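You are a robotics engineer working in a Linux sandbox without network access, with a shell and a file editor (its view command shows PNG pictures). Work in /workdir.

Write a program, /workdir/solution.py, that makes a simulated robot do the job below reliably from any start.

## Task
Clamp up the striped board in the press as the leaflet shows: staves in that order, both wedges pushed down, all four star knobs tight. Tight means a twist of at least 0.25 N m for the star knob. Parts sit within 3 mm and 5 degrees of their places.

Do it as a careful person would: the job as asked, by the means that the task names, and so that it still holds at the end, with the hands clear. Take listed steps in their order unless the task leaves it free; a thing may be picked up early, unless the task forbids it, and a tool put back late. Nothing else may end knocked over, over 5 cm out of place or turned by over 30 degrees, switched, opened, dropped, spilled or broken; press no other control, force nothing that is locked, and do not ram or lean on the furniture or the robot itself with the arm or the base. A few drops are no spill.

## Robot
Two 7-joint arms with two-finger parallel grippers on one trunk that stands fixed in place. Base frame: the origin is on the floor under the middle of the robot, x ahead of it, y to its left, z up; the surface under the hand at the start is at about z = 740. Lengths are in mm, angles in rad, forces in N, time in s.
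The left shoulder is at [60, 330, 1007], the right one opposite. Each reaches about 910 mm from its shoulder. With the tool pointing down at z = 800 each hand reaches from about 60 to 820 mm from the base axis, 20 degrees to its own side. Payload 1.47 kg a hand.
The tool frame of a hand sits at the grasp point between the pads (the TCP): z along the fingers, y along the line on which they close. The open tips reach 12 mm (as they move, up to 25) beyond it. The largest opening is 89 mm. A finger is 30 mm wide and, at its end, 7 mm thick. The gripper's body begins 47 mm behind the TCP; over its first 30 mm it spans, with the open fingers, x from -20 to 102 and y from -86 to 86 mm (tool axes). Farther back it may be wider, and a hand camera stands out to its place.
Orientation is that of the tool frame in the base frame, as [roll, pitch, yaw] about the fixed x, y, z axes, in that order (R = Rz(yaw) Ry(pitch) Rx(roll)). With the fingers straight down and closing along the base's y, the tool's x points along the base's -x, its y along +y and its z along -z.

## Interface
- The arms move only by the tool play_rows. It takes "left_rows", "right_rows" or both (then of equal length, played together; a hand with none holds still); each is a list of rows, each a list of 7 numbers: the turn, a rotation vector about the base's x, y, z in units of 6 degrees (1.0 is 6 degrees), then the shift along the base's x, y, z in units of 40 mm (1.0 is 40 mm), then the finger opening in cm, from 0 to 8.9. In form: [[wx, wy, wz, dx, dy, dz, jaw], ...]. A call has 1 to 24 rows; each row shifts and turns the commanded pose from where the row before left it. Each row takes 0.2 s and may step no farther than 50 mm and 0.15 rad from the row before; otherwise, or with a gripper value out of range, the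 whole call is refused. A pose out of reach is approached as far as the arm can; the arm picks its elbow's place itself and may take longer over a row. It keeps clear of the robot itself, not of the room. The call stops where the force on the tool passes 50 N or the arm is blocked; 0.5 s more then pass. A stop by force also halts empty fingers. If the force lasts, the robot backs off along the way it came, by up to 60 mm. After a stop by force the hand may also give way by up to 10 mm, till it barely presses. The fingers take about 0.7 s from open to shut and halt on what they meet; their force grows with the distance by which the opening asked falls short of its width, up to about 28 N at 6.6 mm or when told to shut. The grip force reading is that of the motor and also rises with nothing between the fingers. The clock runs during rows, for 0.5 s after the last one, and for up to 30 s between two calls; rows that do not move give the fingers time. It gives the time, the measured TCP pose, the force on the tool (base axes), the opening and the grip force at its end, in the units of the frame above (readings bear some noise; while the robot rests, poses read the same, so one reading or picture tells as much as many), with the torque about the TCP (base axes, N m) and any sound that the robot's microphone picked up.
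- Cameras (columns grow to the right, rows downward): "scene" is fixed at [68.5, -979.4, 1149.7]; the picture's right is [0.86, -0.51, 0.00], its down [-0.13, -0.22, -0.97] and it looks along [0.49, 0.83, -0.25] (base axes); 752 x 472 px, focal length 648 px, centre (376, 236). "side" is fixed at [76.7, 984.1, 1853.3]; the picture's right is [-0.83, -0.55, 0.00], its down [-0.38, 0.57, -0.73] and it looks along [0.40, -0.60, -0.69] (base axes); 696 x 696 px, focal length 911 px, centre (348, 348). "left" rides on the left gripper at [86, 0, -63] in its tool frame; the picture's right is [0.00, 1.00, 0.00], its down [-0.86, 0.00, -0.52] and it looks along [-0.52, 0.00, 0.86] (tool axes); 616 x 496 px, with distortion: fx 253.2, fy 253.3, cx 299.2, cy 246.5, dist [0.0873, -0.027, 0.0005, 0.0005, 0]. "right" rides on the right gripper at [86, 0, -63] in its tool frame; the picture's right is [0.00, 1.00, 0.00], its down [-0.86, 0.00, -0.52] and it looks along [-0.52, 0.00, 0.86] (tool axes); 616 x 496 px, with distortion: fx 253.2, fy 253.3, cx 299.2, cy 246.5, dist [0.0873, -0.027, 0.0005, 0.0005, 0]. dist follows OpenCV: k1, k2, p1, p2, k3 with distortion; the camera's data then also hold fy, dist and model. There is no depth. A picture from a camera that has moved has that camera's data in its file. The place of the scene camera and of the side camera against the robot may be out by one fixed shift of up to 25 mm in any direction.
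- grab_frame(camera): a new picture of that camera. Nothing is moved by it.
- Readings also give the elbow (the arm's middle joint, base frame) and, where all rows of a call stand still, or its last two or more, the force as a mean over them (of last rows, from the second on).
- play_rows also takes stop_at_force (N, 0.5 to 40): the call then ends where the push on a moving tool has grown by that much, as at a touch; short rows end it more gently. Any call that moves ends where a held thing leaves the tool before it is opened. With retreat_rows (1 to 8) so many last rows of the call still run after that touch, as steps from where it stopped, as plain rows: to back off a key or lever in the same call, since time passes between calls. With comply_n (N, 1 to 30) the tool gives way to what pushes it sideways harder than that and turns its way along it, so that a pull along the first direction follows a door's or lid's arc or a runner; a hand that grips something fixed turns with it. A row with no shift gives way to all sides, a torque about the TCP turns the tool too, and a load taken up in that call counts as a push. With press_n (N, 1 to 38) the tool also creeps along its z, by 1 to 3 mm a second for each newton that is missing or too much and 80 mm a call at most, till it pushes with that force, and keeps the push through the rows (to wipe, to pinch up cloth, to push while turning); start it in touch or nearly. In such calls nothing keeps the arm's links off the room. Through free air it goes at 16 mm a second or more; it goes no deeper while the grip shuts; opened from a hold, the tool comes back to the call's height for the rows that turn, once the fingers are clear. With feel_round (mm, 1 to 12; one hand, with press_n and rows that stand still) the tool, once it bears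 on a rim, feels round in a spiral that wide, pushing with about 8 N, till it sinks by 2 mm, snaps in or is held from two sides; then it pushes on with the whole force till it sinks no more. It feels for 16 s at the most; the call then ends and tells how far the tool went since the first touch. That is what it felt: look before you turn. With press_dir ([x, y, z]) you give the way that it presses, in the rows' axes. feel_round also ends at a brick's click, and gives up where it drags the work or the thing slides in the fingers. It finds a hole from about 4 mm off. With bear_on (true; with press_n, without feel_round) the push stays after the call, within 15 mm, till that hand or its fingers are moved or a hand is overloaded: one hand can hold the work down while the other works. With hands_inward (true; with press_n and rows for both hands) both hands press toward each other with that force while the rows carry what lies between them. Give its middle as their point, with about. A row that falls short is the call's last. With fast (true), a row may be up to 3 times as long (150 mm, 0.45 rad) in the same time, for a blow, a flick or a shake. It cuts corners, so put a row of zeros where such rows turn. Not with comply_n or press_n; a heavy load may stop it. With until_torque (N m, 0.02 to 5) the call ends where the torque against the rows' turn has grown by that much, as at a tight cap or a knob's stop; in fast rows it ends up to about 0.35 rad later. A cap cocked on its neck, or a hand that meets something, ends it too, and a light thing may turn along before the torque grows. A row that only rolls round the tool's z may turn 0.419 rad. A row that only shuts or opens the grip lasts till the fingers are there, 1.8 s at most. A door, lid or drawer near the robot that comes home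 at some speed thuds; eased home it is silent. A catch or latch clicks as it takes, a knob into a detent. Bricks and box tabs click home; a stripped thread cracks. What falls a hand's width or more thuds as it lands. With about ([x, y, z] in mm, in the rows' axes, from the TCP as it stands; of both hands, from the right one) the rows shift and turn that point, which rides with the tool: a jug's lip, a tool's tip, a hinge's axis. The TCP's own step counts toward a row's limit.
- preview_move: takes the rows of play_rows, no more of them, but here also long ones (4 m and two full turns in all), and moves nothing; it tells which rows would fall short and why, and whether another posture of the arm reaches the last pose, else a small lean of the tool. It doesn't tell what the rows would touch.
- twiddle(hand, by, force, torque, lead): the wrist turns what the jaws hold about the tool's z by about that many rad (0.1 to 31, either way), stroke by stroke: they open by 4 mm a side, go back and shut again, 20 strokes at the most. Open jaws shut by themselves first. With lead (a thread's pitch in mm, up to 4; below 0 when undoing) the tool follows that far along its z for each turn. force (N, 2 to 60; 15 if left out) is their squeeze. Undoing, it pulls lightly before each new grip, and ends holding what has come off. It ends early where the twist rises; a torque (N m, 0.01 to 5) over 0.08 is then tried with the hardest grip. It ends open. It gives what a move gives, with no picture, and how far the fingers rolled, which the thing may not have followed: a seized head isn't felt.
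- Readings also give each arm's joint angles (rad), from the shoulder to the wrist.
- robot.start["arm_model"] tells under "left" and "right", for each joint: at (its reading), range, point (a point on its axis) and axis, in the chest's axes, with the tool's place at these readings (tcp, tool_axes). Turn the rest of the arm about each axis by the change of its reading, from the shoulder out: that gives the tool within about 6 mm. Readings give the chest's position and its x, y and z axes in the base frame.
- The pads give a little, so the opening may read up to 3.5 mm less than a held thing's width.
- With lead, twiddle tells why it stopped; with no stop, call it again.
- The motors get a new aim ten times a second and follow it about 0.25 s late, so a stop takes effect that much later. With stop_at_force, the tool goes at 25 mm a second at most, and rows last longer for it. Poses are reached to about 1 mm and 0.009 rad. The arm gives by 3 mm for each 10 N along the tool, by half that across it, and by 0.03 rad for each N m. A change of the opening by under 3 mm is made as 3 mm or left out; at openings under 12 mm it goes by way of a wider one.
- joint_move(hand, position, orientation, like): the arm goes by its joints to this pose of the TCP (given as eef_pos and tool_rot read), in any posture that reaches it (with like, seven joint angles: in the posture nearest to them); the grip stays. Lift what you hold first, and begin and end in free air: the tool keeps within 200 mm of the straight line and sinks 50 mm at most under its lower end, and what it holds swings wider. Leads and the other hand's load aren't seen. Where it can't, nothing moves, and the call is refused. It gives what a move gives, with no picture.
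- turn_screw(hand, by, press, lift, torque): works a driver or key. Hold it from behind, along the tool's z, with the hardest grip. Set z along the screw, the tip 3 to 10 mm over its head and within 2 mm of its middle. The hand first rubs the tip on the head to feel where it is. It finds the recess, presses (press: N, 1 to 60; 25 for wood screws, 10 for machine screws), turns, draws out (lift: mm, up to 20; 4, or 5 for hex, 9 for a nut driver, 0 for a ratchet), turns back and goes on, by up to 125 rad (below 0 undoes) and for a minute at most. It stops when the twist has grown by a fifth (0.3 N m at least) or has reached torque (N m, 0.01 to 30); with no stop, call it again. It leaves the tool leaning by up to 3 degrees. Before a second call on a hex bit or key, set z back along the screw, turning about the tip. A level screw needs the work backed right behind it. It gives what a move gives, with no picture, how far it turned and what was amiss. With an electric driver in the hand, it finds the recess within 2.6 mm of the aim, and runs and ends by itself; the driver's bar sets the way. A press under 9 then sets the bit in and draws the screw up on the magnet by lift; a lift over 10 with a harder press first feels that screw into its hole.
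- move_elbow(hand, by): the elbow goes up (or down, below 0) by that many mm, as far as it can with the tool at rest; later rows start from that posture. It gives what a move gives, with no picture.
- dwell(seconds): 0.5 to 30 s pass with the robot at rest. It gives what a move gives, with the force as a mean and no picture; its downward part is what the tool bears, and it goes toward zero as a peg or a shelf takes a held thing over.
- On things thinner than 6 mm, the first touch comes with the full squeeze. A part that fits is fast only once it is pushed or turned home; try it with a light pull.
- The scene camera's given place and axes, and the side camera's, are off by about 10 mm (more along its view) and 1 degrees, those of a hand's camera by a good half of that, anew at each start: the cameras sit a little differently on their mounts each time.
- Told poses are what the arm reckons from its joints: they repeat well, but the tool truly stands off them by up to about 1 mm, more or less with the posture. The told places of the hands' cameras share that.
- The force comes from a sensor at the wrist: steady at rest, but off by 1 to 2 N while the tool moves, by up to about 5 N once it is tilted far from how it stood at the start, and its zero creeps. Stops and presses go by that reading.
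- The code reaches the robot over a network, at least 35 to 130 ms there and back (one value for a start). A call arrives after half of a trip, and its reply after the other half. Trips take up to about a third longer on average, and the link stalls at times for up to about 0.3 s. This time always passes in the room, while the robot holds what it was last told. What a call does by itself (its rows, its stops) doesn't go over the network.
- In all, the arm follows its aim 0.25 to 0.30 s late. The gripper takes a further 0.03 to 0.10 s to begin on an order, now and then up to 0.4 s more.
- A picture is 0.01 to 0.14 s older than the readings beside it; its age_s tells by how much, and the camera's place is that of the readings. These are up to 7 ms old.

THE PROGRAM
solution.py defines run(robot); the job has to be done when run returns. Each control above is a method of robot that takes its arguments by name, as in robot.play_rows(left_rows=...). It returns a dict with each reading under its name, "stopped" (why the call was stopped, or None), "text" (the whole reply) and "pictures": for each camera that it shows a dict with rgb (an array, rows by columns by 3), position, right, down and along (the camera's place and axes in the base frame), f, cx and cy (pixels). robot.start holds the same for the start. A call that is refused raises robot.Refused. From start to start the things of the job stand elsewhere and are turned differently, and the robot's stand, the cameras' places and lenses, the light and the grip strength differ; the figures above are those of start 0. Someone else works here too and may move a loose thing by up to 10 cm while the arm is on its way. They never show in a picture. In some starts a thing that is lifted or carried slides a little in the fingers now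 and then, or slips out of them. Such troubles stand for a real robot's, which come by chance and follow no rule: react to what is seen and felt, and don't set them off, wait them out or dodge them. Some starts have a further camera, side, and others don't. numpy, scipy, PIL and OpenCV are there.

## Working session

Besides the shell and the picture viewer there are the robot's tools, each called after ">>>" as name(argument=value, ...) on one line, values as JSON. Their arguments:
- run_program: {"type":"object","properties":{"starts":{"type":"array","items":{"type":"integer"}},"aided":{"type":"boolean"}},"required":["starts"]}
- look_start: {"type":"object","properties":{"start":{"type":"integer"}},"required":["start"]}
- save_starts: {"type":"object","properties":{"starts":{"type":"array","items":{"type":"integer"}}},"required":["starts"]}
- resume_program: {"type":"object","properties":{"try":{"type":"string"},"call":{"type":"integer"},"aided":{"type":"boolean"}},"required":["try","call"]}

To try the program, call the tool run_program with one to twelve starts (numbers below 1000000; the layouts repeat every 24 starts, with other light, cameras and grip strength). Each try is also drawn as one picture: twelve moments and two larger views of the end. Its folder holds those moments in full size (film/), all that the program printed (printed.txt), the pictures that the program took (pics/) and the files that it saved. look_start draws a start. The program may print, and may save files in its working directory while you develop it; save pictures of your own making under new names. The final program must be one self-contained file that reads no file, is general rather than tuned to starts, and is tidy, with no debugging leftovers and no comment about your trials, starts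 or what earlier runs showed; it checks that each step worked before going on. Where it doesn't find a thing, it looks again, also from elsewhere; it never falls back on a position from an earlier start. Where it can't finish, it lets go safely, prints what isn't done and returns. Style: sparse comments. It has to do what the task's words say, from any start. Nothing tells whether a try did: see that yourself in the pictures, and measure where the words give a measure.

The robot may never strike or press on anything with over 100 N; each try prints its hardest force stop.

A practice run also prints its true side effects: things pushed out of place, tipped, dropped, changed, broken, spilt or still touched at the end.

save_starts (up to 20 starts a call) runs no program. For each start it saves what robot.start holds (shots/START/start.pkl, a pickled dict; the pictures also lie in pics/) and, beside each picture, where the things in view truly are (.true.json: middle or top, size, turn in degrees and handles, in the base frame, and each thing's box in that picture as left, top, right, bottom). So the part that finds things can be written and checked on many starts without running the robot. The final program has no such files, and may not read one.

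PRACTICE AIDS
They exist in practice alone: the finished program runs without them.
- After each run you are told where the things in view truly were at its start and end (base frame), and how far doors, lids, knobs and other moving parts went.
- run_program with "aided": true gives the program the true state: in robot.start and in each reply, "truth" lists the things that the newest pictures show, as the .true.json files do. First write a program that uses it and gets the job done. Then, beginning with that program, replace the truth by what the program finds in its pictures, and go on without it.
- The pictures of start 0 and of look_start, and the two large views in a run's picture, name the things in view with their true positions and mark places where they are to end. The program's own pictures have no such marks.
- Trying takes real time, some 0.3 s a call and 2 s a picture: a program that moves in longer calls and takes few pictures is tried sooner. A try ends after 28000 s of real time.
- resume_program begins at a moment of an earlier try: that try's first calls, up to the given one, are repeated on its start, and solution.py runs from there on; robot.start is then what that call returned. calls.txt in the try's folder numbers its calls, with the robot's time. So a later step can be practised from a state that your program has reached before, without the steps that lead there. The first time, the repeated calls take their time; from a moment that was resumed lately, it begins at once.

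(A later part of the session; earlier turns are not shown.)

View /workdir/runs/054_start408/film.png

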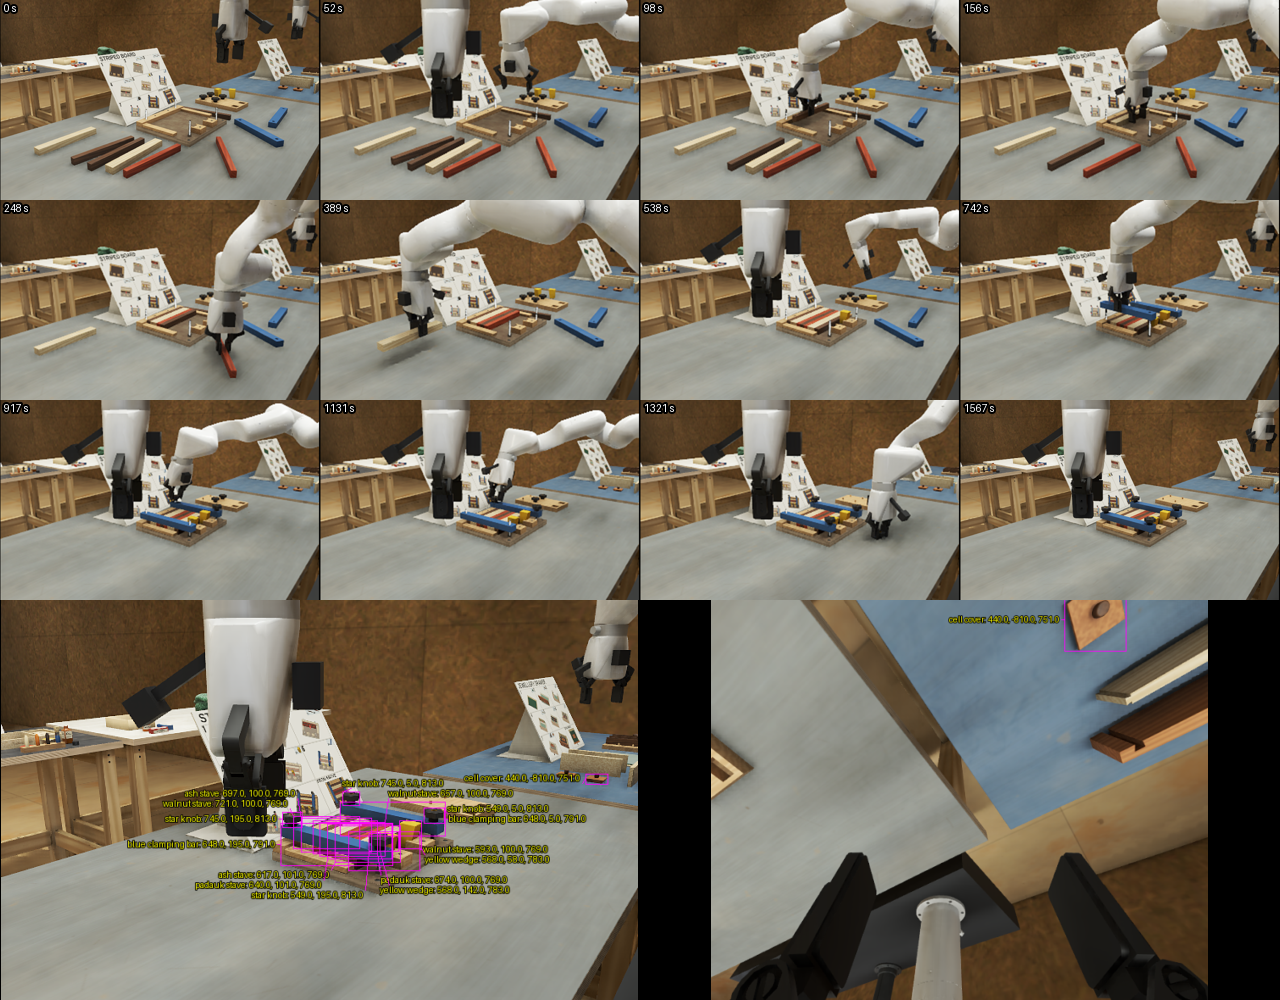

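```bash
cd /workdir; sed -n 1,470p solution.py
```

```text
"""Clamps up the striped board in the press: staves, wedges, bars, star knobs.

Lengths are in mm, angles in rad. A pose is a 4 x 4 matrix in the base frame unless its name says otherwise.
"""
from contextlib import suppress
from functools import partial
from itertools import product

import cv2
import numpy as np
from numpy import pi, radians as rad
from numpy.linalg import inv, norm
from scipy.spatial import ConvexHull
from scipy.spatial.transform import Rotation

TABLE = 740.0
ORDER = ("walnut", "ash", "padauk", "walnut", "padauk", "ash", "walnut")  # from the fence, as on the leaflet

# Places in the press frame: origin on the table under the middle of the fence's face, x towards the fence.
BED = 18.0
SLOTS = (-42.0, 42.0)
BAR_X, BAR_Y = -83.0, (-95.0, 95.0)
STUD_X, STUD_TOP = (15.0, -181.0), 77.0
THREAD_TOP, THREAD_SEAT, PITCH = 80.3, 72.7, 1.25  # heights of a knob's middle

SNUG, TIGHT = 0.22, 0.45  # N m
AROUND = [(0, 0)] + [(r * np.cos(a + turn), r * np.sin(a + turn))  # offsets at which a hole is tried on a stud
                     for r, turn in ((1.2, 0), (2.1, pi / 6), (2.4, 0)) for a in rad((180, 240, 0, 120, 300, 60))]


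# ---------------------------------------------------------------- geometry

def rotv(w):
    return Rotation.from_rotvec(w).as_matrix()


def logv(R):
    return Rotation.from_matrix(R).as_rotvec()


def frame(R=np.eye(3), p=(0, 0, 0)):
    T = np.eye(4)
    T[:3, :3], T[:3, 3] = R, p
    return T


def flat(x, y, z, yaw=0.0):
    c, s = np.cos(yaw), np.sin(yaw)
    return np.array([[c, -s, 0, x], [s, c, 0, y], [0, 0, 1, z], [0, 0, 0, 1.0]])


def turned(*w):
    return frame(rotv(w))


def nudge(v):
    """A small move: three shifts in mm, three turns in hundredths of a radian."""
    return frame(rotv(np.asarray(v[3:6]) / 100), v[:3])


def raised(T, height):
    return flat(0, 0, height) @ T


def swung(T, pivot, angle):
    """The pose, turned about an upright axis through the pivot."""
    return flat(*pivot, angle) @ flat(*-pivot) @ T


def levelled(T):
    """The pose, turned so that the axis nearest to upright is upright."""
    axis = np.argmax(abs(T[2, :3]))
    return frame(Rotation.align_vectors([0, 0, 1], T[:3, axis] * np.sign(T[2, axis]))[0].as_matrix() @ T[:3, :3], T[:3, 3])


def mean_on_table(poses):
    mean = np.mean(poses, 0)
    return flat(*mean[:2, 3], TABLE, heading(mean[:3, 0]))


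def difference(A, B):
    """How far apart two poses are: (mm, rad)."""
    return norm(A[:3, 3] - B[:3, 3]), norm(logv(A[:3, :3] @ B[:3, :3].T))


def apply(T, X):
    return np.asarray(X) @ T[:3, :3].T + T[:3, 3]


def wrap(angle, period=2 * pi):
    return (angle + period / 2) % period - period / 2


def heading(v):
    return np.arctan2(v[..., 1], v[..., 0])


def ramp(x, zero, one):
    return np.clip((x - zero) / (one - zero), 0, 1)


def circle(x, y, z, r, n=16):
    a = np.arange(n) * 2 * pi / n
    return np.c_[x + r * np.cos(a), y + r * np.sin(a), np.full(n, z)]


class Shape:
    """Edges to fit to pictures, convex solids that hide what is behind them, and boxes for clearance."""

    def __init__(self):
        self.ends, self.normals, self.weights = np.zeros((0, 2, 3)), np.zeros((0, 2, 3)), np.zeros(0)
        self.solids, self.corners = [], []
        self.box_poses, self.box_halves = np.zeros((0, 4, 4)), np.zeros((0, 3))

    def edges(self, a, b, n0, n1, weight):
        if weight:
            self.ends = np.r_[self.ends, np.stack([a, b], 1)]
            self.normals = np.r_[self.normals, np.stack(np.broadcast_arrays(n0, n1, a)[:2], 1)]
            self.weights = np.r_[self.weights, np.full(len(a), weight)]

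    def prism(self, low, high, weights=(0.3, 1, 1), solid=True):
        """Corners run anticlockwise; the weights are those of the foot, side and top edges."""
        low, high = np.array(low, float), np.array(high, float)
        low2, high2 = np.roll(low, -1, 0), np.roll(high, -1, 0)
        sides = np.cross(low2 - low, high - low)
        sides /= norm(sides, axis=1)[:, None]
        up = np.array([0, 0, 1.0])
        self.edges(low, low2, sides, -up, weights[0])
        self.edges(low, high, sides, np.roll(sides, 1, 0), weights[1])
        self.edges(high, high2, sides, up, weights[2])
        if solid:
            self.solids.append((np.r_[sides, [-up, up]], np.r_[(sides * low).sum(1), -low[0, 2], high[0, 2]]))
            self.corners.append(np.r_[low, high])
        return self

    def room(self, x0, x1, y0, y1, z0, z1, pose=np.eye(4)):
        low, high = np.array([x0, y0, z0], float), np.array([x1, y1, z1], float)
        self.box_poses = np.r_[self.box_poses, [pose @ frame(p=(low + high) / 2)]]
        self.box_halves = np.r_[self.box_halves, [abs(high - low) / 2]]
        return self

    def box(self, x0, x1, y0, y1, z0, z1, **options):
        y0, y1 = sorted((y0, y1))
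        base = [(x0, y0), (x1, y0), (x1, y1), (x0, y1)]
        self.prism([(*p, z0) for p in base], [(*p, z1) for p in base], **options)
        return self.room(x0, x1, y0, y1, z0, z1)

    def rod(self, x, y, r, z0, z1, **options):
        self.prism(circle(x, y, z0, r), circle(x, y, z1, r), **options)
        return self.room(x - r, x + r, y - r, y + r, z0, z1)

    def mark(self, points, facing=(0, 0, 1), weight=1):
        points = np.array(points, float)
        self.edges(points, np.roll(points, -1, 0), np.array(facing, float), np.zeros(3), weight)
        return self


def press_shape():
    s = Shape().box(-208, 30, -135, 135, 0, BED).box(0, 30, -135, 135, BED, 36)
    for side, slot, stud_y in zip((-1, 1), SLOTS, BAR_Y):
        s.box(-142, 0, side * 112, side * 135, BED, 30)
        s.box(-204, -172, slot - 13, slot + 13, BED, 38)
        for cheek in (-1, 1):
            s.box(-204, -163.6, slot + cheek * 13, slot + cheek * 20, BED, 38)
        for x, foot in zip(STUD_X, (36, 25)):
            s.rod(x, stud_y, 4, foot, STUD_TOP - 1, weights=(0, 1, 0))
        s.room(STUD_X[1] - 7, STUD_X[1] + 7, stud_y - 7, stud_y + 7, BED, 25)
        s.mark(circle(-190.3, slot, 38, 3.8)).mark(circle(15, slot, 36, 3.8)).mark(circle(-196, side * 123, BED, 4.5))
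    return s


def stick_shape(length, width, holes=()):
    s = Shape().box(-length / 2, length / 2, -width / 2, width / 2, -11, 11)
    for x in holes:
        for face in (-1, 1):
            s.mark(circle(x, 0, 11 * face, 5), (0, 0, face))
    return s


def wedge_shape():
    """Its upright face looks along x."""
    foot = [(-6, -12, -25), (16, -12, -25), (16, 12, -25), (-6, 12, -25)]
    top = [(-16, -12, 25), (16, -12, 25), (16, 12, 25), (-16, 12, 25)]
    return Shape().prism(foot, top, weights=(1, 1, 1)).room(-16, 16, -12, 12, -25, 25)


def knob_shape():
    low, high = (circle(0, 0, z, 17 + 2.2 * np.cos(np.arange(48) * pi / 4), 48) for z in (-0.5, 11))
    s = Shape().prism(low, high, weights=(1, 1, 1), solid=False)
    s.prism(circle(0, 0, -0.5, 15), circle(0, 0, 11, 15), weights=(0, 0, 0))
    s.prism(circle(0, 0, -11, 9.5), circle(0, 0, -0.5, 9.5), weights=(1, 1, 0))
    for z in (-11, 11.6):
        s.mark(circle(0, 0, z, 6.2), (0, 0, np.sign(z)), 3).mark(circle(0, 0, z, 3.5), (0, 0, np.sign(z)))
    for k in range(3):
        lobes = (np.array([-2, -1, 0, 1, 2, 22, 23, 24, 25, 26]) + 8 * k) % 48
        s.prism(low[lobes], high[lobes], weights=(0, 0, 0)).room(-19, 19, -11, 11, -11, 11, flat(0, 0, 0, k * pi / 3))
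    return s


def leaflet_shape():
    """Origin under the middle of the lower edge, x away from the robot."""
    foot = [(0, -210, 0), (190, -210, 0), (190, 210, 0), (0, 210, 0)]
    ridge = [(190, -210, 265), (191, -210, 265), (191, 210, 265), (190, 210, 265)]
    s = Shape().prism(foot, ridge, weights=(0, 0, 0))
    s.mark([foot[0], foot[3], ridge[3], ridge[0]], (-0.81, 0, 0.58))
    return s.room(0, 326, -210, 210, -60, 0, turned(0, -np.arctan2(265, 190), 0))


def finger_reach(gap):
    return np.interp(gap, (0, 20, 30, 40, 60, 75, 89), (24.5, 25, 24.9, 24, 21.1, 17.3, 12.2))


def hand_shape(gap):
    """In the tool frame; the corners outline what the hand hides from its camera."""
    s, tip, inner = Shape(), finger_reach(gap), gap / 2
    for side in (-1, 1):
        s.box(-15, 15, side * inner, side * (inner + 7), tip - 42, tip, weights=(0, 0, 0))
        s.box(-11, 11, side * (inner + 7), side * (inner + 13.5), tip - 44, tip - 11, weights=(0, 0, 0))
        link = [(0, 42), (16, 42), (34, 64), (52, 68), (52, 85), (4, 85)]
        s.corners.append(np.array([(x, side * (inner + y), tip - z) for x in (-17, 17) for y, z in link]))
        s.room(-19, 19, side * inner, side * (inner + 24), tip - 58, tip - 42)
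        s.room(-19, 19, side * inner, side * (64 + gap / 4), -77, tip - 58)
    s.box(-20, 20, -45, 45, -75, -47, weights=(0, 0, 0))
    return s.room(20, 103, -28, 28, -100, -47).room(-45, 45, -64, 64, -250, -77)


def open_pads_shape():
    """The outline of the wide open pads as the hand's camera sees it."""
    s = Shape()
    for side in (-1, 1):
        a = np.array([(14.8, 52.5, -4), (-14.8, 44.7, -24), (-11, 44.7, 10), (14.8, 46, 10)]) * (1, side, 1)
        b = np.array([(14.8, 52.5, 7), (-14.8, 44.7, 6), (11, 44.7, 10), (14.8, 51, 10)]) * (1, side, 1)
        s.edges(a, b, np.array([0.7, 0, -0.7]), np.zeros(3), 1)
    return s


class Kind:
    def __init__(self, name, shape, half, twins=(np.eye(4),), sure=0.48):
        self.name, self.shape, self.half, self.long = name, shape, np.array(half, float), half[0] > 50
        self.twins = twins  # turns that map it onto itself
        self.sure = sure  # the least merit of a fit that is believed
        self.corners = np.concatenate(shape.corners + [shape.ends.reshape(-1, 3)])
        self.rests = [self.on_table(np.eye(3)), self.on_table(rotv((0, pi / 2, 0)))]  # upright, and a quarter turn from it

    def on_table(self, R):
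        return frame(R, (0, 0, TABLE - (self.corners @ R[2]).min()))

    def turns_needed(self, pose):
        """How many quarter turns in the fingers get it upright; a stick goes from its side by way of its end."""
        up = pose[2, :3]
        return (1, 2, 0)[np.argmax(abs(up))] if self.long else int(up[2] < 0.88) + int(up[2] < -0.5)

    def apart(self, A, B):
        """How far apart two of its poses are: (mm, rad)."""
        traces = np.einsum("ij,tkj,ik->t", B[:3, :3], np.array(self.twins)[:, :3, :3], A[:3, :3])
        return norm(A[:3, 3] - B[:3, 3]), np.arccos(np.clip((traces.max() - 1) / 2, -1, 1))


class Thing:
    def __init__(self, kind, pose):
        self.kind, self.pose, self.loose = kind, pose, kind not in (PRESS, LEAFLET)

    @property
    def at(self):
        return self.pose[:3, 3]

    @property
    def toppled(self):
        return self.kind.turns_needed(self.pose)


def stick(name, length, width, holes=()):
    twins = [np.eye(4)] + [turned(*w) for w in pi * np.eye(3)]
    return Kind(name, stick_shape(length, width, holes), (length / 2, width / 2, 11), twins=twins)


STAVES = {name: stick(name, 220, width) for name, width in (("walnut", 18), ("ash", 30), ("padauk", 16))}
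BAR = stick("bar", 230, 30, holes=(-98, 98))
WEDGE = Kind("wedge", wedge_shape(), (16, 12, 25))
KNOB = Kind("knob", knob_shape(), (19, 19, 11), twins=[flat(0, 0, 0, a) for a in rad(np.arange(0, 360, 10))], sure=0.6)
HOLDER = Kind("holder", Shape().box(-112.5, 112.5, -60, 60, -10, 10), (112.5, 60, 10))
PRESS = Kind("press", press_shape(), (0, 0, 0))
LEAFLET = Kind("leaflet", leaflet_shape(), (0, 0, 0))
PADS = open_pads_shape()
STOCK = {**{kind: ORDER.count(name) for name, kind in STAVES.items()}, BAR: 2, WEDGE: 2, KNOB: 4}


# ---------------------------------------------------------------- pictures

CAMERA = flat(86, 0, -63, pi / 2) @ turned(-rad(31.05), 0, 0)  # in the tool frame
CELL = 2.5
GRID_X, GRID_Y = np.meshgrid(np.arange(200, 1120, CELL), np.arange(-720, 860, CELL), indexing="ij")


def slopes(layer, blur):
    return np.dstack(np.gradient(cv2.GaussianBlur(np.float32(layer), (0, 0), blur)))


class Eye:
    """What is known of one hand camera: how it sits on its mount, and the table's hue in its pictures."""

    def __init__(self):
        self.mount, self.doubt, self.grey = CAMERA, 14, None


class View:
    def __init__(self, picture, eye, tool, gap):
        self.eye, self.tool, self.gap = eye, tool, gap
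        self.image = cv2.GaussianBlur(picture["rgb"].astype(np.float32), (0, 0), 0.7)
        self.focal = np.array([picture["f"], picture.get("fy", picture["f"])])
        self.centre = np.array([picture["cx"], picture["cy"]])
        self.lens = np.array(picture.get("dist", np.zeros(5)))
        self.refresh()

    def refresh(self):
        self.pose = self.tool @ self.eye.mount
        self.maps, self.layers, self.uphill = {}, None, None
        fingers = self.outline(hand_shape(self.gap).corners, inv(self.eye.mount))
        size = 2 * self.eye.doubt + 1
        self.free = 1 - cv2.dilate(fingers, np.ones((size, size), np.uint8))

    def pixels(self, X):
        """Points in the camera's frame to pixels."""
        z = np.maximum(X[..., 2], 1e-3)
        x, y = X[..., 0] / z, X[..., 1] / z
        r = np.minimum(x * x + y * y, 3.0)
        k1, k2, p1, p2, k3 = self.lens
        gain = 1 + r * (k1 + r * (k2 + r * k3))
        bent = np.stack([x * gain + 2 * p1 * x * y + p2 * (r + 2 * x * x),
                         y * gain + p1 * (r + 2 * y * y) + 2 * p2 * x * y], -1)
        return np.clip(bent * self.focal + self.centre, -5000, 5000)

    def outline(self, bodies, to_camera, corner=0, size=None):
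        mask = np.zeros(size or self.image.shape[:2], np.uint8)
        for corners in bodies:
            X = apply(to_camera, corners)
            if X[:, 2].min() > 5:
                cv2.fillConvexPoly(mask, cv2.convexHull(np.round((self.pixels(X) - corner) * 16).astype(np.int32)), 1, shift=4)
        return mask

    def lookalikes(self, kind, things):
        """The pixels taken up by known things that could pass for one of the kind."""
        bodies = [apply(thing.pose, thing.kind.corners) for thing in things if thing.kind is kind]
        for thing in things if kind.name in ("ash", "walnut") else ():
            if thing.kind in (PRESS, HOLDER):
                bodies += [apply(thing.pose, corners) for corners in thing.kind.shape.corners[thing.kind is PRESS:]]
        return cv2.dilate(self.outline(bodies, inv(self.pose)), np.ones((3, 3), np.uint8))

    def from_above(self, layer, z):
        """A layer of the picture on the grid, as if all that it shows lay at the height z."""
        if z not in self.maps:
            X = apply(inv(self.pose), np.stack([GRID_X, GRID_Y, np.full(GRID_X.shape, z)], -1))
            uv = self.pixels(X).astype(np.float32)
            uv[np.hypot(X[..., 0], X[..., 1]) > 1.65 * X[..., 2]] = -99
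            self.maps[z] = cv2.convertMaps(uv, None, cv2.CV_16SC2)
        return cv2.remap(layer, *self.maps[z], cv2.INTER_LINEAR)

    def brightening(self):
        """At each sharp edge of the picture, the direction from dark to light."""
        if self.uphill is None:
            slope = slopes(np.log(self.image[..., 1] + 6), 0.3)
            size = norm(slope, axis=2, keepdims=True)
            self.uphill = np.float32(slope * ramp(size, 0.02, 0.08) / (size + 1e-6) * self.free[..., None])
        return self.uphill

    def colour(self, name):
        """How well each pixel matches a colour, judged against the grey of the table."""
        if self.layers is None:
            logs = np.log(np.maximum(self.image, 0) + 6)
            tone = np.dstack([logs[..., 0] - logs[..., 1], logs[..., 2] - logs[..., 1], logs.max(2)])
            seen = self.from_above(self.free * np.float32(1), TABLE) > 0.99
            seen &= (GRID_X > 300) & (GRID_X < 850) & (abs(GRID_Y - 80) < 480)
            tones = self.from_above(tone, TABLE)[seen]
            if self.eye.grey is None:
                self.eye.grey = np.median(tones, 0)
            like = tones[abs(tones - self.eye.grey)[:, :2].max(1) < 0.04]
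            grey = np.median(like, 0) if len(like) > 300 else self.eye.grey
            r, b, v = np.moveaxis(tone - grey.astype(np.float32), 2, 0)
            v = np.where(v > 0, v / np.clip((np.log(261) - grey[2]) / 0.25, 0.4, 1), v)  # little is brighter than a glaring table
            self.layers = dict(tone=(r, b, v, ramp(self.image.max(2), 244, 253) * ramp(v, 0.04, 0.12)))
        if name not in self.layers:
            self.layers[name] = (COLOURS[name](*self.layers["tone"]) * self.free).astype(np.float32)
        return self.layers[name]


COLOURS = {  # from log red/green, log blue/green, log brightness and glare
    "padauk": lambda r, b, v, g: ramp(r, 0.3, 0.45),
    "walnut": lambda r, b, v, g: ramp(r, 0.1, 0.17) * ramp(r, 0.45, 0.33) * ramp(b, -0.5, -0.35) * ramp(v, 0.2, 0.08),
    "ash": lambda r, b, v, g: ramp(r, 0.24, 0.18) * ramp(b, -0.45, -0.35)
    * np.max([g, ramp(v, 0.1, 0.25) * ramp(r - b, 0, 0.05), ramp(r - b, 0.26, 0.33) * ramp(r + b, 0.03, -0.02)], 0),
    "bar": lambda r, b, v, g: ramp(b - r, 0.2, 0.45),
    "wedge": lambda r, b, v, g: ramp(b + r, -0.25, -0.45) * ramp(r, 0.45, 0.3),
    "knob": lambda r, b, v, g: ramp(v, -0.05, -0.35) * ramp(abs(r - b), 0.3, 0.18),
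    "pine": lambda r, b, v, g: np.maximum(g, ramp(r - b, 0.1, 0.25) * ramp(v, 0.03, 0.2)) * ramp(r, 0.35, 0.25) * ramp(b, -0.6, -0.45),
    "paper": lambda r, b, v, g: ramp(v, 0.08, 0.22) * ramp(abs(r - b), 0.2, 0.1),
    "table": lambda r, b, v, g: ramp(np.hypot(r, b), 0.1, 0.06) * ramp(v, 0.25, 0.15) * ramp(v, -0.6, -0.4),
}


def hidden(solids, eye, X):
    out = np.zeros(len(X), bool)
    for normals, offsets in solids:
        speed = (X - eye) @ normals.T
        with np.errstate(divide="ignore", invalid="ignore"):
            t = (offsets - 0.3 - normals @ eye) / speed
        out |= np.where(speed < 0, t, 0).max(1).clip(0) < np.where(speed > 0, t, 1).min(1)
    return out


def edge_points(shape, view, to_camera, others):
    """Points along the shape's visible edges: (point, pixel, direction in the picture, weight)."""
    eye = inv(to_camera)[:3, 3]
    a, along = shape.ends[:, 0], shape.ends[:, 1] - shape.ends[:, 0]
    ray = eye - a - along / 2
    distance = norm(ray, axis=1)
    ray /= distance[:, None]
    facing = np.einsum("eij,ej->ei", shape.normals, ray)
    sharp = (shape.normals[:, 0] * shape.normals[:, 1]).sum(1) < 0.7
    shown = np.where(sharp, facing.max(1) > 0.05, facing.prod(1) < 0)
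    span = norm(np.cross(along, ray), axis=1) * view.focal[0] / distance / 5
    count = np.where(shown, np.clip(np.round(span), 1, 60), 0).astype(int)
    e = np.repeat(np.arange(len(count)), count)
    t = (np.arange(len(e)) - np.repeat(np.cumsum(count) - count, count) + 0.5) / count[e]
    X = a[e] + along[e] * t[:, None]
    seen = apply(to_camera, X)
    uv = view.pixels(seen)
    size = np.array(view.free.shape[::-1])
    cell = np.clip(uv, 0, size - 1).astype(int)
    ok = (uv > 4).all(1) & (uv < size - 5).all(1) & ((view.free[cell[:, 1], cell[:, 0]] > 0) | (shape is PADS))
    ok &= (seen[:, 2] > 20) & (np.hypot(seen[:, 0], seen[:, 1]) < 1.65 * seen[:, 2])
    ok[ok] = ~hidden(shape.solids, eye, X[ok])
    for thing in others:
        local = inv(thing.pose) @ view.pose
        ok[ok] = ~hidden(thing.kind.shape.solids, local[:3, 3], apply(local, seen[ok]))
    e, X, uv = e[ok], X[ok], uv[ok]
    tangent = view.pixels(apply(to_camera, X + 0.1 * along[e] / norm(along[e], axis=1)[:, None])) - uv
    tangent /= norm(tangent, axis=1)[:, None] + 1e-9
    return X, uv, tangent, np.minimum(span[e] / count[e], 1) * shape.weights[e]


def nearest_edges(view, uv, tangent, reach):
    """Looks across each edge point for the picture's edge: (direction, offset, strength from 0 to 1)."""
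    across = np.c_[-tangent[:, 1], tangent[:, 0]]
    steps = np.arange(-reach - 1.5, reach + 1.6, 0.5)
    profile = 0
    for side in (-1.5, 0, 1.5):
        line = ((uv + side * tangent)[:, None] + steps[:, None] * across[:, None]).astype(np.float32)
        profile = profile + cv2.remap(view.image, line, None, cv2.INTER_CUBIC, borderMode=cv2.BORDER_REPLICATE) / 3
    slope, steps = norm(profile[:, 2:] - profile[:, :-2], axis=2), steps[2:-2]
    before, here, after = slope[:, :-2], slope[:, 1:-1], slope[:, 2:]
    merit = ((here >= before) & (here > after)) * np.minimum(here, 25) * np.exp(-0.5 * (steps / (0.6 * reach)) ** 2)
    best = np.arange(len(uv)), merit.argmax(1)
    found = merit[best] > 0
    bend = np.minimum(before[best] - 2 * here[best] + after[best], -1e-6)
    offset = steps[best[1]] + found * 0.25 * (before[best] - after[best]) / bend
    return across, offset, found * ramp(here[best], 3, 12)


def fit_edges(shapes, views, to_cameras, sigma, reaches, others=(), seeds=None):
    """Finds the parameters x, about 0 within sigma, for which to_cameras(x) lays each shape on its view's edges.

    Returns x, the share of the visible edges that the pictures bear out, and how much edge is visible.
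    """
    sigma = np.array(sigma, float)
    x, axes = np.zeros(len(sigma)), np.eye(len(sigma))[sigma > 0]
    stiffness = 1 / sigma[sigma > 0] ** 2
    for reach in reaches:
        matches = []
        for i, (shape, view, C) in enumerate(zip(shapes, views, seeds or to_cameras(x))):
            X, uv, tangent, weight = edge_points(shape, view, C, others)
```

```bash
cd /workdir; sed -n 470,860p solution.py
```

```text
            X, uv, tangent, weight = edge_points(shape, view, C, others)
            if len(X):
                across, offset, strength = nearest_edges(view, uv, tangent, reach)
                matches.append((i, X, across, uv + across * offset[:, None], weight, strength))
        if not matches:
            return x, 0.0, 0.0

        def misses(y):
            C = to_cameras(y)
            return np.concatenate([((views[i].pixels(apply(C[i], X)) - goal) * across).sum(1)
                                   for i, X, across, goal, _, _ in matches])

        weight, strength = (np.concatenate([m[k] for m in matches]) for k in (4, 5))
        miss = misses(x)
        slope = np.array([(misses(x + 0.01 * axis) - miss) / 0.01 for axis in axes]).T
        left = np.zeros(len(miss)) if seeds else miss
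        for _ in range(6):
            w = weight * strength / (1 + (left / max(0.5, reach / 4)) ** 2) ** 2
            step = -np.linalg.solve((slope.T * w) @ slope + np.diag(stiffness), (slope.T * w) @ miss + stiffness * (axes @ x))
            left = miss + slope @ step
        x, seeds = x + step @ axes, None
    return x, float((weight * ramp(strength, 0, 0.4) * ramp(abs(left), 1.5, 0.7)).sum() / weight.sum()), float(weight.sum())


ON_TABLE = (15, 15, 0, 0, 0, 20)


def refit(kind, pose, views, others=(), sigma=ON_TABLE, reaches=(8, 6, 4, 3, 2), axes=np.eye(3)):
    """Returns the fitted pose, its support from 0 to 1, and how much edge is visible. Sigma is along the axes."""
    centre = frame(axes, pose[:3, 3])
    rest, cameras = inv(centre) @ pose, [inv(view.pose) @ centre for view in views]
    x, support, amount = fit_edges([kind.shape] * len(views), views, lambda x: [C @ nudge(x) @ rest for C in cameras],
                                   sigma, reaches, others)
    return centre @ nudge(x) @ rest, support, amount


def colour_map(views, name, z, kind=None, known=()):
    """The colour on the grid as the views agree on it, leaving out what the known things account for."""
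    total, weight = 0, 0
    for view in views:
        x, y, height = view.pose[:3, 3] - (0, 0, z)
        near = (height ** 2 / ((GRID_X - x) ** 2 + (GRID_Y - y) ** 2 + height ** 2)) ** 2
        layer = view.colour(name) * (1 - view.lookalikes(kind, known) if kind else 1)
        total = total + near * view.from_above(layer, z)
        weight = weight + near * view.from_above(view.free * np.float32(1), z)
    return (total / np.maximum(weight, 1e-6)).astype(np.float32)


def ground_cells(points):
    """The grid cells under the convex hull of the points."""
    xy = (points[:, :2] - (GRID_X[0, 0], GRID_Y[0, 0])) / CELL
    return cv2.fillConvexPoly(np.zeros(GRID_X.shape, np.uint8), cv2.convexHull(np.round(xy[:, ::-1]).astype(np.int32)), 1)


def footprint(kind, pose, grow=0):
    size = 2 * int(grow / CELL) + 1
    return cv2.dilate(ground_cells(apply(pose, kind.corners)), cv2.getStructuringElement(cv2.MORPH_ELLIPSE, (size, size))) > 0


def height_map(things):
    heights = np.full(GRID_X.shape, TABLE, np.float32)
    for thing in things:
        for corners in thing.kind.shape.corners:
            corners = apply(thing.pose, corners)
            heights = np.maximum(heights, ground_cells(corners) * np.float32(corners[:, 2].max()))
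    return heights


def sample(layer, places, border):
    return cv2.remap(layer, np.float32(places.reshape(len(places), -1, 2)), None, cv2.INTER_LINEAR, borderValue=border).reshape(places.shape[:-1])


def on_grid(layer, X, border):
    return sample(layer, (X[..., 1::-1] - (GRID_Y[0, 0], GRID_X[0, 0])) / CELL, border)


def height_over(ground, X):
    return X[..., 2] - on_grid(ground, X, TABLE)


def stencil(patches, yaw):
    """A filter from rectangles (x0, x1, y0, y1, weight), turned about the origin; later ones cover earlier ones.

    With a yaw of None, x is the distance from the origin.
    """
    n = int(max(np.hypot(max(map(abs, p[:2])), max(map(abs, p[2:4]))) for p in patches) / CELL) + 1
    gx, gy = np.mgrid[-n:n + 1, -n:n + 1] * CELL
    x, y = (np.hypot(gx, gy), 0 * gx) if yaw is None else apply(flat(0, 0, 0, -yaw), np.dstack([gx, gy, gx])).transpose(2, 0, 1)[:2]
    out = np.zeros(x.shape, np.float32)
    for x0, x1, y0, y1, weight in patches:
        out[(x >= x0) & (x <= x1) & (y >= y0) & (y <= y1)] = weight
    return np.maximum(out, 0) / np.maximum(out, 0).sum() - np.minimum(out, 0) / min(np.minimum(out, 0).sum(), -1) * 0.7


def matches(layer, patches, yaws, count, least, apart):
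    """The best places (x, y, yaw) for a stencil on a layer of the grid."""
    best, turn = np.full(layer.shape, -1, np.float32), np.zeros(layer.shape)
    for yaw in yaws:
        score = cv2.filter2D(layer, -1, stencil(patches, yaw), borderType=cv2.BORDER_CONSTANT)
        turn[score > best] = yaw or 0
        best = np.maximum(best, score)
    places = []
    while len(places) < count and best.max() > least:
        cell = np.unravel_index(best.argmax(), best.shape)
        x, y, yaw = GRID_X[cell], GRID_Y[cell], turn[cell]
        places.append((x, y, yaw))
        dx, dy = GRID_X - x, GRID_Y - y
        best[(abs(dx * np.cos(yaw) + dy * np.sin(yaw)) < apart[0]) & (abs(dy * np.cos(yaw) - dx * np.sin(yaw)) < apart[1])] = -1
    return places


PRESS_STENCIL = [(-220, 44, -149, 149, -1), (0, 30, -135, 135, 1), (-142, 0, -135, -112, 1), (-142, 0, 112, 135, 1),
                 (-204, -164, -62, -22, 1), (-204, -164, 22, 62, 1)]


def fit_press(guesses, views):
    """The best fit of the press, or None. The guesses are tried until one fits well."""
    best, support = None, 0.4
    for guess in guesses:
        pose, fit, _ = refit(PRESS, guess, views, sigma=(15, 15, 6, 1, 1, 5), reaches=(10, 8, 6, 4, 3, 2))
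        if fit > support:
            best, support = pose, fit
        if support > 0.82:
            break
    return best


def close_by(pose):
    """An uncalibrated camera sees the press some way off, and its many parallel edges mislead a fit from afar."""
    return [frame(p=shift) @ pose for shift in sorted(product((0, -7, 7, -14, 14), (0, -7, 7, -14, 14), (0, -9, 9)), key=norm)]


def find_press(views, near=None):
    layer, yaws = colour_map(views, "pine", TABLE + 33), rad(np.arange(-40, 41, 5))
    guesses = [flat(x, y, TABLE, yaw) for x, y, yaw in matches(layer, PRESS_STENCIL, yaws, 5, 0.1, (20, 20))]
    pose = fit_press(guesses if near is None else [near] + guesses, views)
    return pose if pose is None else fit_press(close_by(pose)[:27], views)


def calibrate(views, seen):
    """Fits a camera's mount and the press together. Seen holds the press's pose as each view shows it."""
    eye, press = views[0].eye, mean_on_table(seen)
    seeds = [inv(view.pose) @ pose for view, pose in zip(views, seen)]

    def to_cameras(x):
        from_tool, slack = inv(eye.mount @ nudge(x[6:])), x[12:].reshape(-1, 3)  # the tool stands a little off its reading
        return ([from_tool @ inv(view.tool) @ frame(p=off) @ press @ nudge(x) for view, off in zip(views, slack)]
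                + [from_tool] * len(views))

    sigma = (30, 30, 0, 0, 0, 10) + (6, 6, 6, 1, 1, 1) + (0.2, 0.2, 0.2) * len(views)
    for shapes in ([PRESS.shape], [PRESS.shape, PADS]):
        shapes = [shape for shape in shapes for _ in views]
        x, support, _ = fit_edges(shapes, views * 2, to_cameras, sigma, (4, 5, 4, 3, 2), seeds=seeds)
        press, seeds = press @ nudge(x), None
        eye.mount, eye.doubt = eye.mount @ nudge(x[6:]), 3
    return press, support


def find_table(views, press):
    """The grid cells of the table top, less its rim."""
    grey = (colour_map(views, "table", TABLE) > 0.5) | footprint(PRESS, press, 10)
    grey = cv2.morphologyEx(grey.astype(np.uint8), cv2.MORPH_OPEN, np.ones((5, 5), np.uint8))
    labels = cv2.connectedComponents(grey)[1]
    top = labels == np.median(labels[footprint(PRESS, press)])
    top = cv2.fillConvexPoly(np.zeros_like(grey), cv2.convexHull(cv2.findNonZero(top.astype(np.uint8))), 1)
    return (cv2.erode(top, np.ones((17, 17), np.uint8)) > 0) & (GRID_X > 245)


def find_leaflet(views, press):
    layer = colour_map(views, "paper", TABLE) * (GRID_X > press[0, 3] + 40)
    places = matches(layer, [(-20, 40, -240, 240, -1), (0, 40, -210, 210, 1)], rad(np.arange(-30, 31, 2)), 4, 0.1, (15, 30))
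    fits = [refit(LEAFLET, flat(x, y, TABLE, yaw), views, sigma=(15, 30, 0, 0, 0, 5), reaches=(14, 10, 8, 6, 4, 3, 2))
            for x, y, yaw in places]
    pose, support, _ = max(fits, key=lambda fit: fit[1], default=(None, 0, 0))
    return pose if support > 0.4 else None


def colour_match(kind, pose, views, others):
    """How much of the thing's outline has its colour, less how much of that colour lies just outside."""
    inside, outside = [np.zeros(0)], [np.zeros(0)]
    for view in views:
        to_camera = inv(view.pose)
        body = view.outline(kind.shape.corners, to_camera @ pose)
        if body.any():
            rim = cv2.dilate(body, np.ones((9, 9), np.uint8)) > cv2.dilate(body, np.ones((3, 3), np.uint8))
            clear = view.free > view.lookalikes(kind, others)
            colour = view.colour("pine" if kind is HOLDER else kind.name)
            inside.append(colour[(body > 0) & clear])
            outside.append(colour[rim & clear])
    inside, outside = np.concatenate(inside), np.concatenate(outside)
    return inside.sum() / max(len(inside), 20) - outside.sum() / max(len(outside), 20)


def dark_outline(kind, pose, views):
    """How much of the thing's outline is dark against what lies behind it. A glossy thing has no sure colour."""
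    dark, length = 0, 20
    for view in views:
        body = view.outline(kind.shape.corners, inv(view.pose) @ pose)
        x, y, width, height = cv2.boundingRect(body)
        box = np.s_[max(y - 5, 0):y + height + 5, max(x - 5, 0):x + width + 5]
        rim = -slopes(body[box], 1) * view.free[box][..., None]
        dark, length = dark + (rim * view.brightening()[box]).sum(), length + norm(rim, axis=2).sum()
    return dark / length


def judge(kind, guesses, views, others, ground=None, **options):
    """Fits each guess and returns the best: (merit from 0 to 1, pose)."""
    best = (0.0, guesses[0])
    for guess in guesses:
        pose, support, amount = refit(kind, guess, views, others, **options)
        if amount > 6 and support > 0.3:
            # On a dark ground a knob has no dark outline, and only its edges tell.
            looks = max(dark_outline(kind, pose, views), support - 0.55) if kind is KNOB else colour_match(kind, pose, views, others)
            merit = 0.6 * support + 0.4 * looks
            if ground is not None:
                merit -= 0.3 * ramp(height_over(ground, apply(pose, kind.corners)).min(), -3, -9)
            best = max(best, (merit, pose), key=lambda pair: pair[0])
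    return best


def judge_on_stud(pose, views, others):
    guesses = [pose @ flat(0, 0, 0, yaw) for yaw in rad(np.array((0, 15, 30, 45)))]
    return judge(KNOB, guesses, views, others, sigma=(0.4, 0.4, 5, 0, 0, 20))


def judge_on_table(kind, guesses, views, others):
    """The long edges of a stick or a wedge fit anywhere along it, so the best fit is tried against others further along."""
    merit, pose = judge(kind, guesses, views, others)
    rivals = []
    if kind is WEDGE and merit > 0.15:
        rivals = [([pose @ flat(d, 0, 0, yaw) for d in (-8, 0, 8)], margin) for yaw, margin in ((0, 0), (pi, 0.06))]
    elif kind.long and 0.15 < merit < 0.92:
        along = sorted((pose @ flat(d, 0, 0) for d in range(-104, 105, 8)), key=lambda guess: -colour_match(kind, guess, views, others))
        rivals = [(along[:5], 0.04)]
    for guesses, margin in rivals:
        rival = judge(kind, guesses, views, others)
        if rival[0] > merit + margin:
            merit, pose = rival
    return merit, pose


def showing(views, points, count=3):
    """The views that show a point, or several, best."""
    def worth(view, point):
        X = apply(inv(view.pose), point)
        u, v = view.pixels(X).astype(int)
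        height, width = view.free.shape
        return X[2] / (X @ X) if X[2] > 0 and 10 < u < width - 10 and 10 < v < height - 10 and view.free[v, u] else 0

    worths = {view: sum(worth(view, point) for point in np.atleast_2d(points)) for view in views}
    return [view for view in sorted(views, key=worths.get, reverse=True)[:count] if worths[view]]


def views_of(kind, pose, views):
    """The views that show a thing's middle or, failing that, a stick's ends."""
    return showing(views, pose[:3, 3]) or showing(views, apply(pose, np.outer((-80, 80), (kind.long, 0, 0))))


def likely_places(kind, views, area, others, z, count):
    """Places (x, y, yaw) where the kind's colour makes its shape, if its top is at the height z."""
    length, width, _ = 2 * kind.half
    name = "pine" if kind is HOLDER else kind.name
    if kind is KNOB:
        rings = [(21, 28, 0, 0, -1), (7.5, 15, 0, 0, 1), (0, 5.5, 0, 0, -10)]
        return [place for view in views
                for place in matches(colour_map([view], name, z, kind, others) * area, rings, [None], count + 2, 0.35, (20, 20))]
    patches = [(-length / 2 - 10, length / 2 + 10, -width / 2 - 10, width / 2 + 10, -1),
               (-length / 2, length / 2, -width / 2, width / 2, 1)]
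    yaws = rad(np.arange(0, 180, 4)) if length > 100 else [0]
    return matches(colour_map(views, name, z, kind, others) * area, patches, yaws, count + 3, 0.12, (length * 0.75, width * 0.75))


def find_parts(kind, views, area, others, count):
    """Up to count upright things of a kind on an area of the table or, knobs, on their holder; the surest first."""
    floors = [(0, area)] + [(20, footprint(HOLDER, thing.pose)) for thing in others if thing.kind is HOLDER and kind is KNOB]
    found = []
    for rise, floor in floors:
        top, tried = TABLE + rise + (36 if kind is WEDGE else 21), []
        for x, y, yaw in likely_places(kind, views, floor, others, top, count):
            if kind is not KNOB or all(np.hypot(x - a, y - b) > 6 for a, b in tried):
                tried.append((x, y))
                yaws = rad(np.arange(0, 360, 30)) if kind is WEDGE else rad(np.arange(0, 60, 20)) if kind is KNOB else [yaw]
                guesses = [flat(x, y, rise, a) @ kind.rests[0] for a in yaws]
                found.append(judge_on_table(kind, guesses, views_of(kind, flat(x, y, top, yaw), views), others))
    things, least = [], 0.4 if kind.name == "walnut" else 0.1  # the press's base is brown too
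    for merit, pose in sorted(found, key=lambda pair: -pair[0]):
        seen = views_of(kind, pose, views)
        if len(things) < count and merit > kind.sure and colour_match(kind, pose, seen, others + things) > least:
            if all((abs(apply(inv(thing.pose), pose[:3, 3]))[:2] > 1.6 * kind.half[:2]).any() for thing in things):
                things.append(Thing(kind, pose))
    return things


def likely_poses(kind, views, others, table, near, radius):
    """Poses of any orientation about a point in which the thing's surface has its colour in all views, the best first."""
    rng, hull = np.random.default_rng(0), ConvexHull(kind.corners)
    faces = kind.corners[hull.simplices]
    areas = norm(np.cross(faces[:, 1] - faces[:, 0], faces[:, 2] - faces[:, 0]), axis=1)
    chosen = rng.choice(len(faces), 90, p=areas / areas.sum())
    skin, normals = np.einsum("nk,nkj->nj", rng.dirichlet([0.5] * 3, 90), faces[chosen]), hull.equations[chosen, :3]
    heights, unknown = height_map(others), 0.35
    under, beside = cv2.erode(heights, np.ones((3, 3), np.uint8)), cv2.dilate(heights, np.ones((9, 9), np.uint8))
    beyond = 1 - cv2.dilate(np.float32(table), np.ones((33, 33), np.uint8))
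    layers = [cv2.GaussianBlur(np.where(view.free > view.lookalikes(kind, others), view.colour(kind.name), unknown), (0, 0), 1.5)
              for view in views]

    def fitness(X):
        colours = [sample(layer, view.pixels(apply(inv(view.pose), X)), unknown) for view, layer in zip(views, layers)]
        return np.mean(colours, 0) - ramp(height_over(under, X), -1, -8)

    def score(R, p):
        X, weight = skin @ R.transpose(0, 2, 1) + p[:, None], 0.4 + np.maximum(R[:, 2] @ normals.T, 0)
        floating = np.maximum(*(height_over(beside, X[:, end * skin[:, 0] * kind.long >= 0]).min(1) for end in (-1, 1)))
        return (fitness(X) * weight).sum(1) / weight.sum(1) - 0.5 * ramp(floating, 4, 40) - on_grid(beyond, p, 1)

    seeds = rng.uniform((near[0] - radius, near[1] - radius, TABLE + 5), (near[0] + radius, near[1] + radius, TABLE + 95), (400, 500, 3))
    p = seeds.reshape(-1, 3)[np.argsort(on_grid(beyond, seeds, 1) - fitness(seeds), axis=None)[:2000]]
    angles = rng.uniform(-pi, pi, (len(p), 3)) * (1, 0.04 if kind.long else 0.5, 1)
    R = Rotation.from_euler("xyz", angles).as_matrix()
    best = score(R, p)
    for size, keep in ((8, 800), (5, 500), (3, 300), (2, 200), (1, 200)):
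        for _ in range(14):
            steps = rng.normal(0, size, (2, len(p), 3)) * (rng.random((2, len(p), 3)) < 0.4)
            p2 = p + np.einsum("nij,nj->ni", R, steps[0] * (3 if kind.long else 1, 1, 1))
            R2 = R @ rotv(steps[1] / np.maximum(np.roll(kind.half, 1), np.roll(kind.half, 2)))
            new = score(R2, p2)
            better = new > best
            R[better], p[better], best[better] = R2[better], p2[better], new[better]
        order = np.argsort(-best)[:keep]
        R, p, best = R[order], p[order], best[order]
    poses = []
    for pose in map(frame, R[best > 0.45], p[best > 0.45]):
        if not any(np.less(kind.apart(pose, other), (8, 0.4)).all() for other in poses):
            poses.append(pose)
    return poses


def knob_poses(views, point, ground):
    """Poses about a point in which a knob's outline is dark against what lies behind it: [(score, pose)]."""
    shifts = np.array(list(product(np.arange(-15, 16, 1.5), repeat=3)))
    windows = []
    for view in showing(views, point):
        to_camera = inv(view.pose)
        u, v = middle = view.pixels(apply(to_camera, point)).astype(int)
        window = np.pad(view.brightening(), ((80, 80), (80, 80), (0, 0)))[v:v + 161, u:u + 161]
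        offsets = np.clip(view.pixels(apply(to_camera, point + shifts)) - middle + 32.5, 0, 64).astype(int)
        windows.append((view, to_camera, middle, window, tuple(offsets.T[::-1])))
    guesses, above = [], height_over(ground, point + shifts)
    for n, spin in product(range(150) if windows else (), (0, pi / 6)):
        pose = flat(*point, 2.4 * n) @ turned(0, np.arccos(1 - n / 74.5), 0) @ flat(0, 0, 0, spin)
        score = -0.3 * ramp(above + (KNOB.corners @ pose[2, :3]).min(), -3, -9)
        for view, to_camera, middle, window, offsets in windows:
            rim = -slopes(view.outline(KNOB.shape.corners, to_camera @ pose, middle - 48, (97, 97)), 1)
            score += cv2.matchTemplate(window, rim / (norm(rim, axis=2).sum() + 1), cv2.TM_CCORR)[offsets] / len(windows)
        guesses.append((score.max(), frame(p=shifts[score.argmax()]) @ pose))
    return guesses


def locate(kind, views, others, table, near, radius):
    """Finds a thing that may lie any way near a pose, on the table or on top of others. Returns (merit, pose)."""
    guesses, points = likely_poses(kind, views, others, table, near[:3, 3], radius), []
    ground = cv2.erode(height_map(others), np.ones((5, 5), np.uint8))
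    if kind is KNOB:
        for pose in guesses:
            points += [pose[:3, 3]] * all(norm(pose[:3, 3] - point) > 18 for point in points)
        scored = [guess for point in points[:5] for guess in knob_poses(views, point, ground)]
        guesses = [pose for _, pose in sorted(scored, key=lambda guess: -guess[0])]
        guesses[18:18] = [flat(*point, spin) for point in points[:2] for spin in (0, pi / 9, 2 * pi / 9)]
    if not guesses:
        return 0.0, None
    options = dict(ground=ground, sigma=(6, 6, 6, 20, 20, 20), reaches=(5, 4, 3, 2) if kind is KNOB else (8, 6, 5, 4, 3, 2))
    pose = judge(kind, guesses[:24], views, others, **options)[1]
    turns = [np.eye(4), turned(pi / 2, 0, 0)]
    if not kind.long:
        turns = [turned(*w) for w in Rotation.create_group("O").as_rotvec()]
    if kind is KNOB:
        turns = [flat(0, 0, z) @ turned(flip, 0, 0) for z, flip in ((0, 0), (0, pi), (10.5, pi))]
    merit, pose = judge(kind, [pose @ turn for turn in turns], views, others, **options)
    guesses = [levelled(T) @ flat(d, 0, 0) for T in (pose, near) for d in (0, -20, 20)] if kind.long else [levelled(pose)]
    level = judge(kind, guesses, views, others, ground, sigma=(4, 4, 4, 0, 0, 10), reaches=(5, 4, 3, 2))
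    margin = -0.03 if kind.apart(level[1], pose)[1] < 0.25 else 0.05 if kind.long else 1
    return level if level[0] > merit + margin else (merit, pose)


# ---------------------------------------------------------------- arms

DOWN = np.diag([1.0, -1, -1, 1])


class Trouble(Exception):
    """A step did not go as it should."""
```

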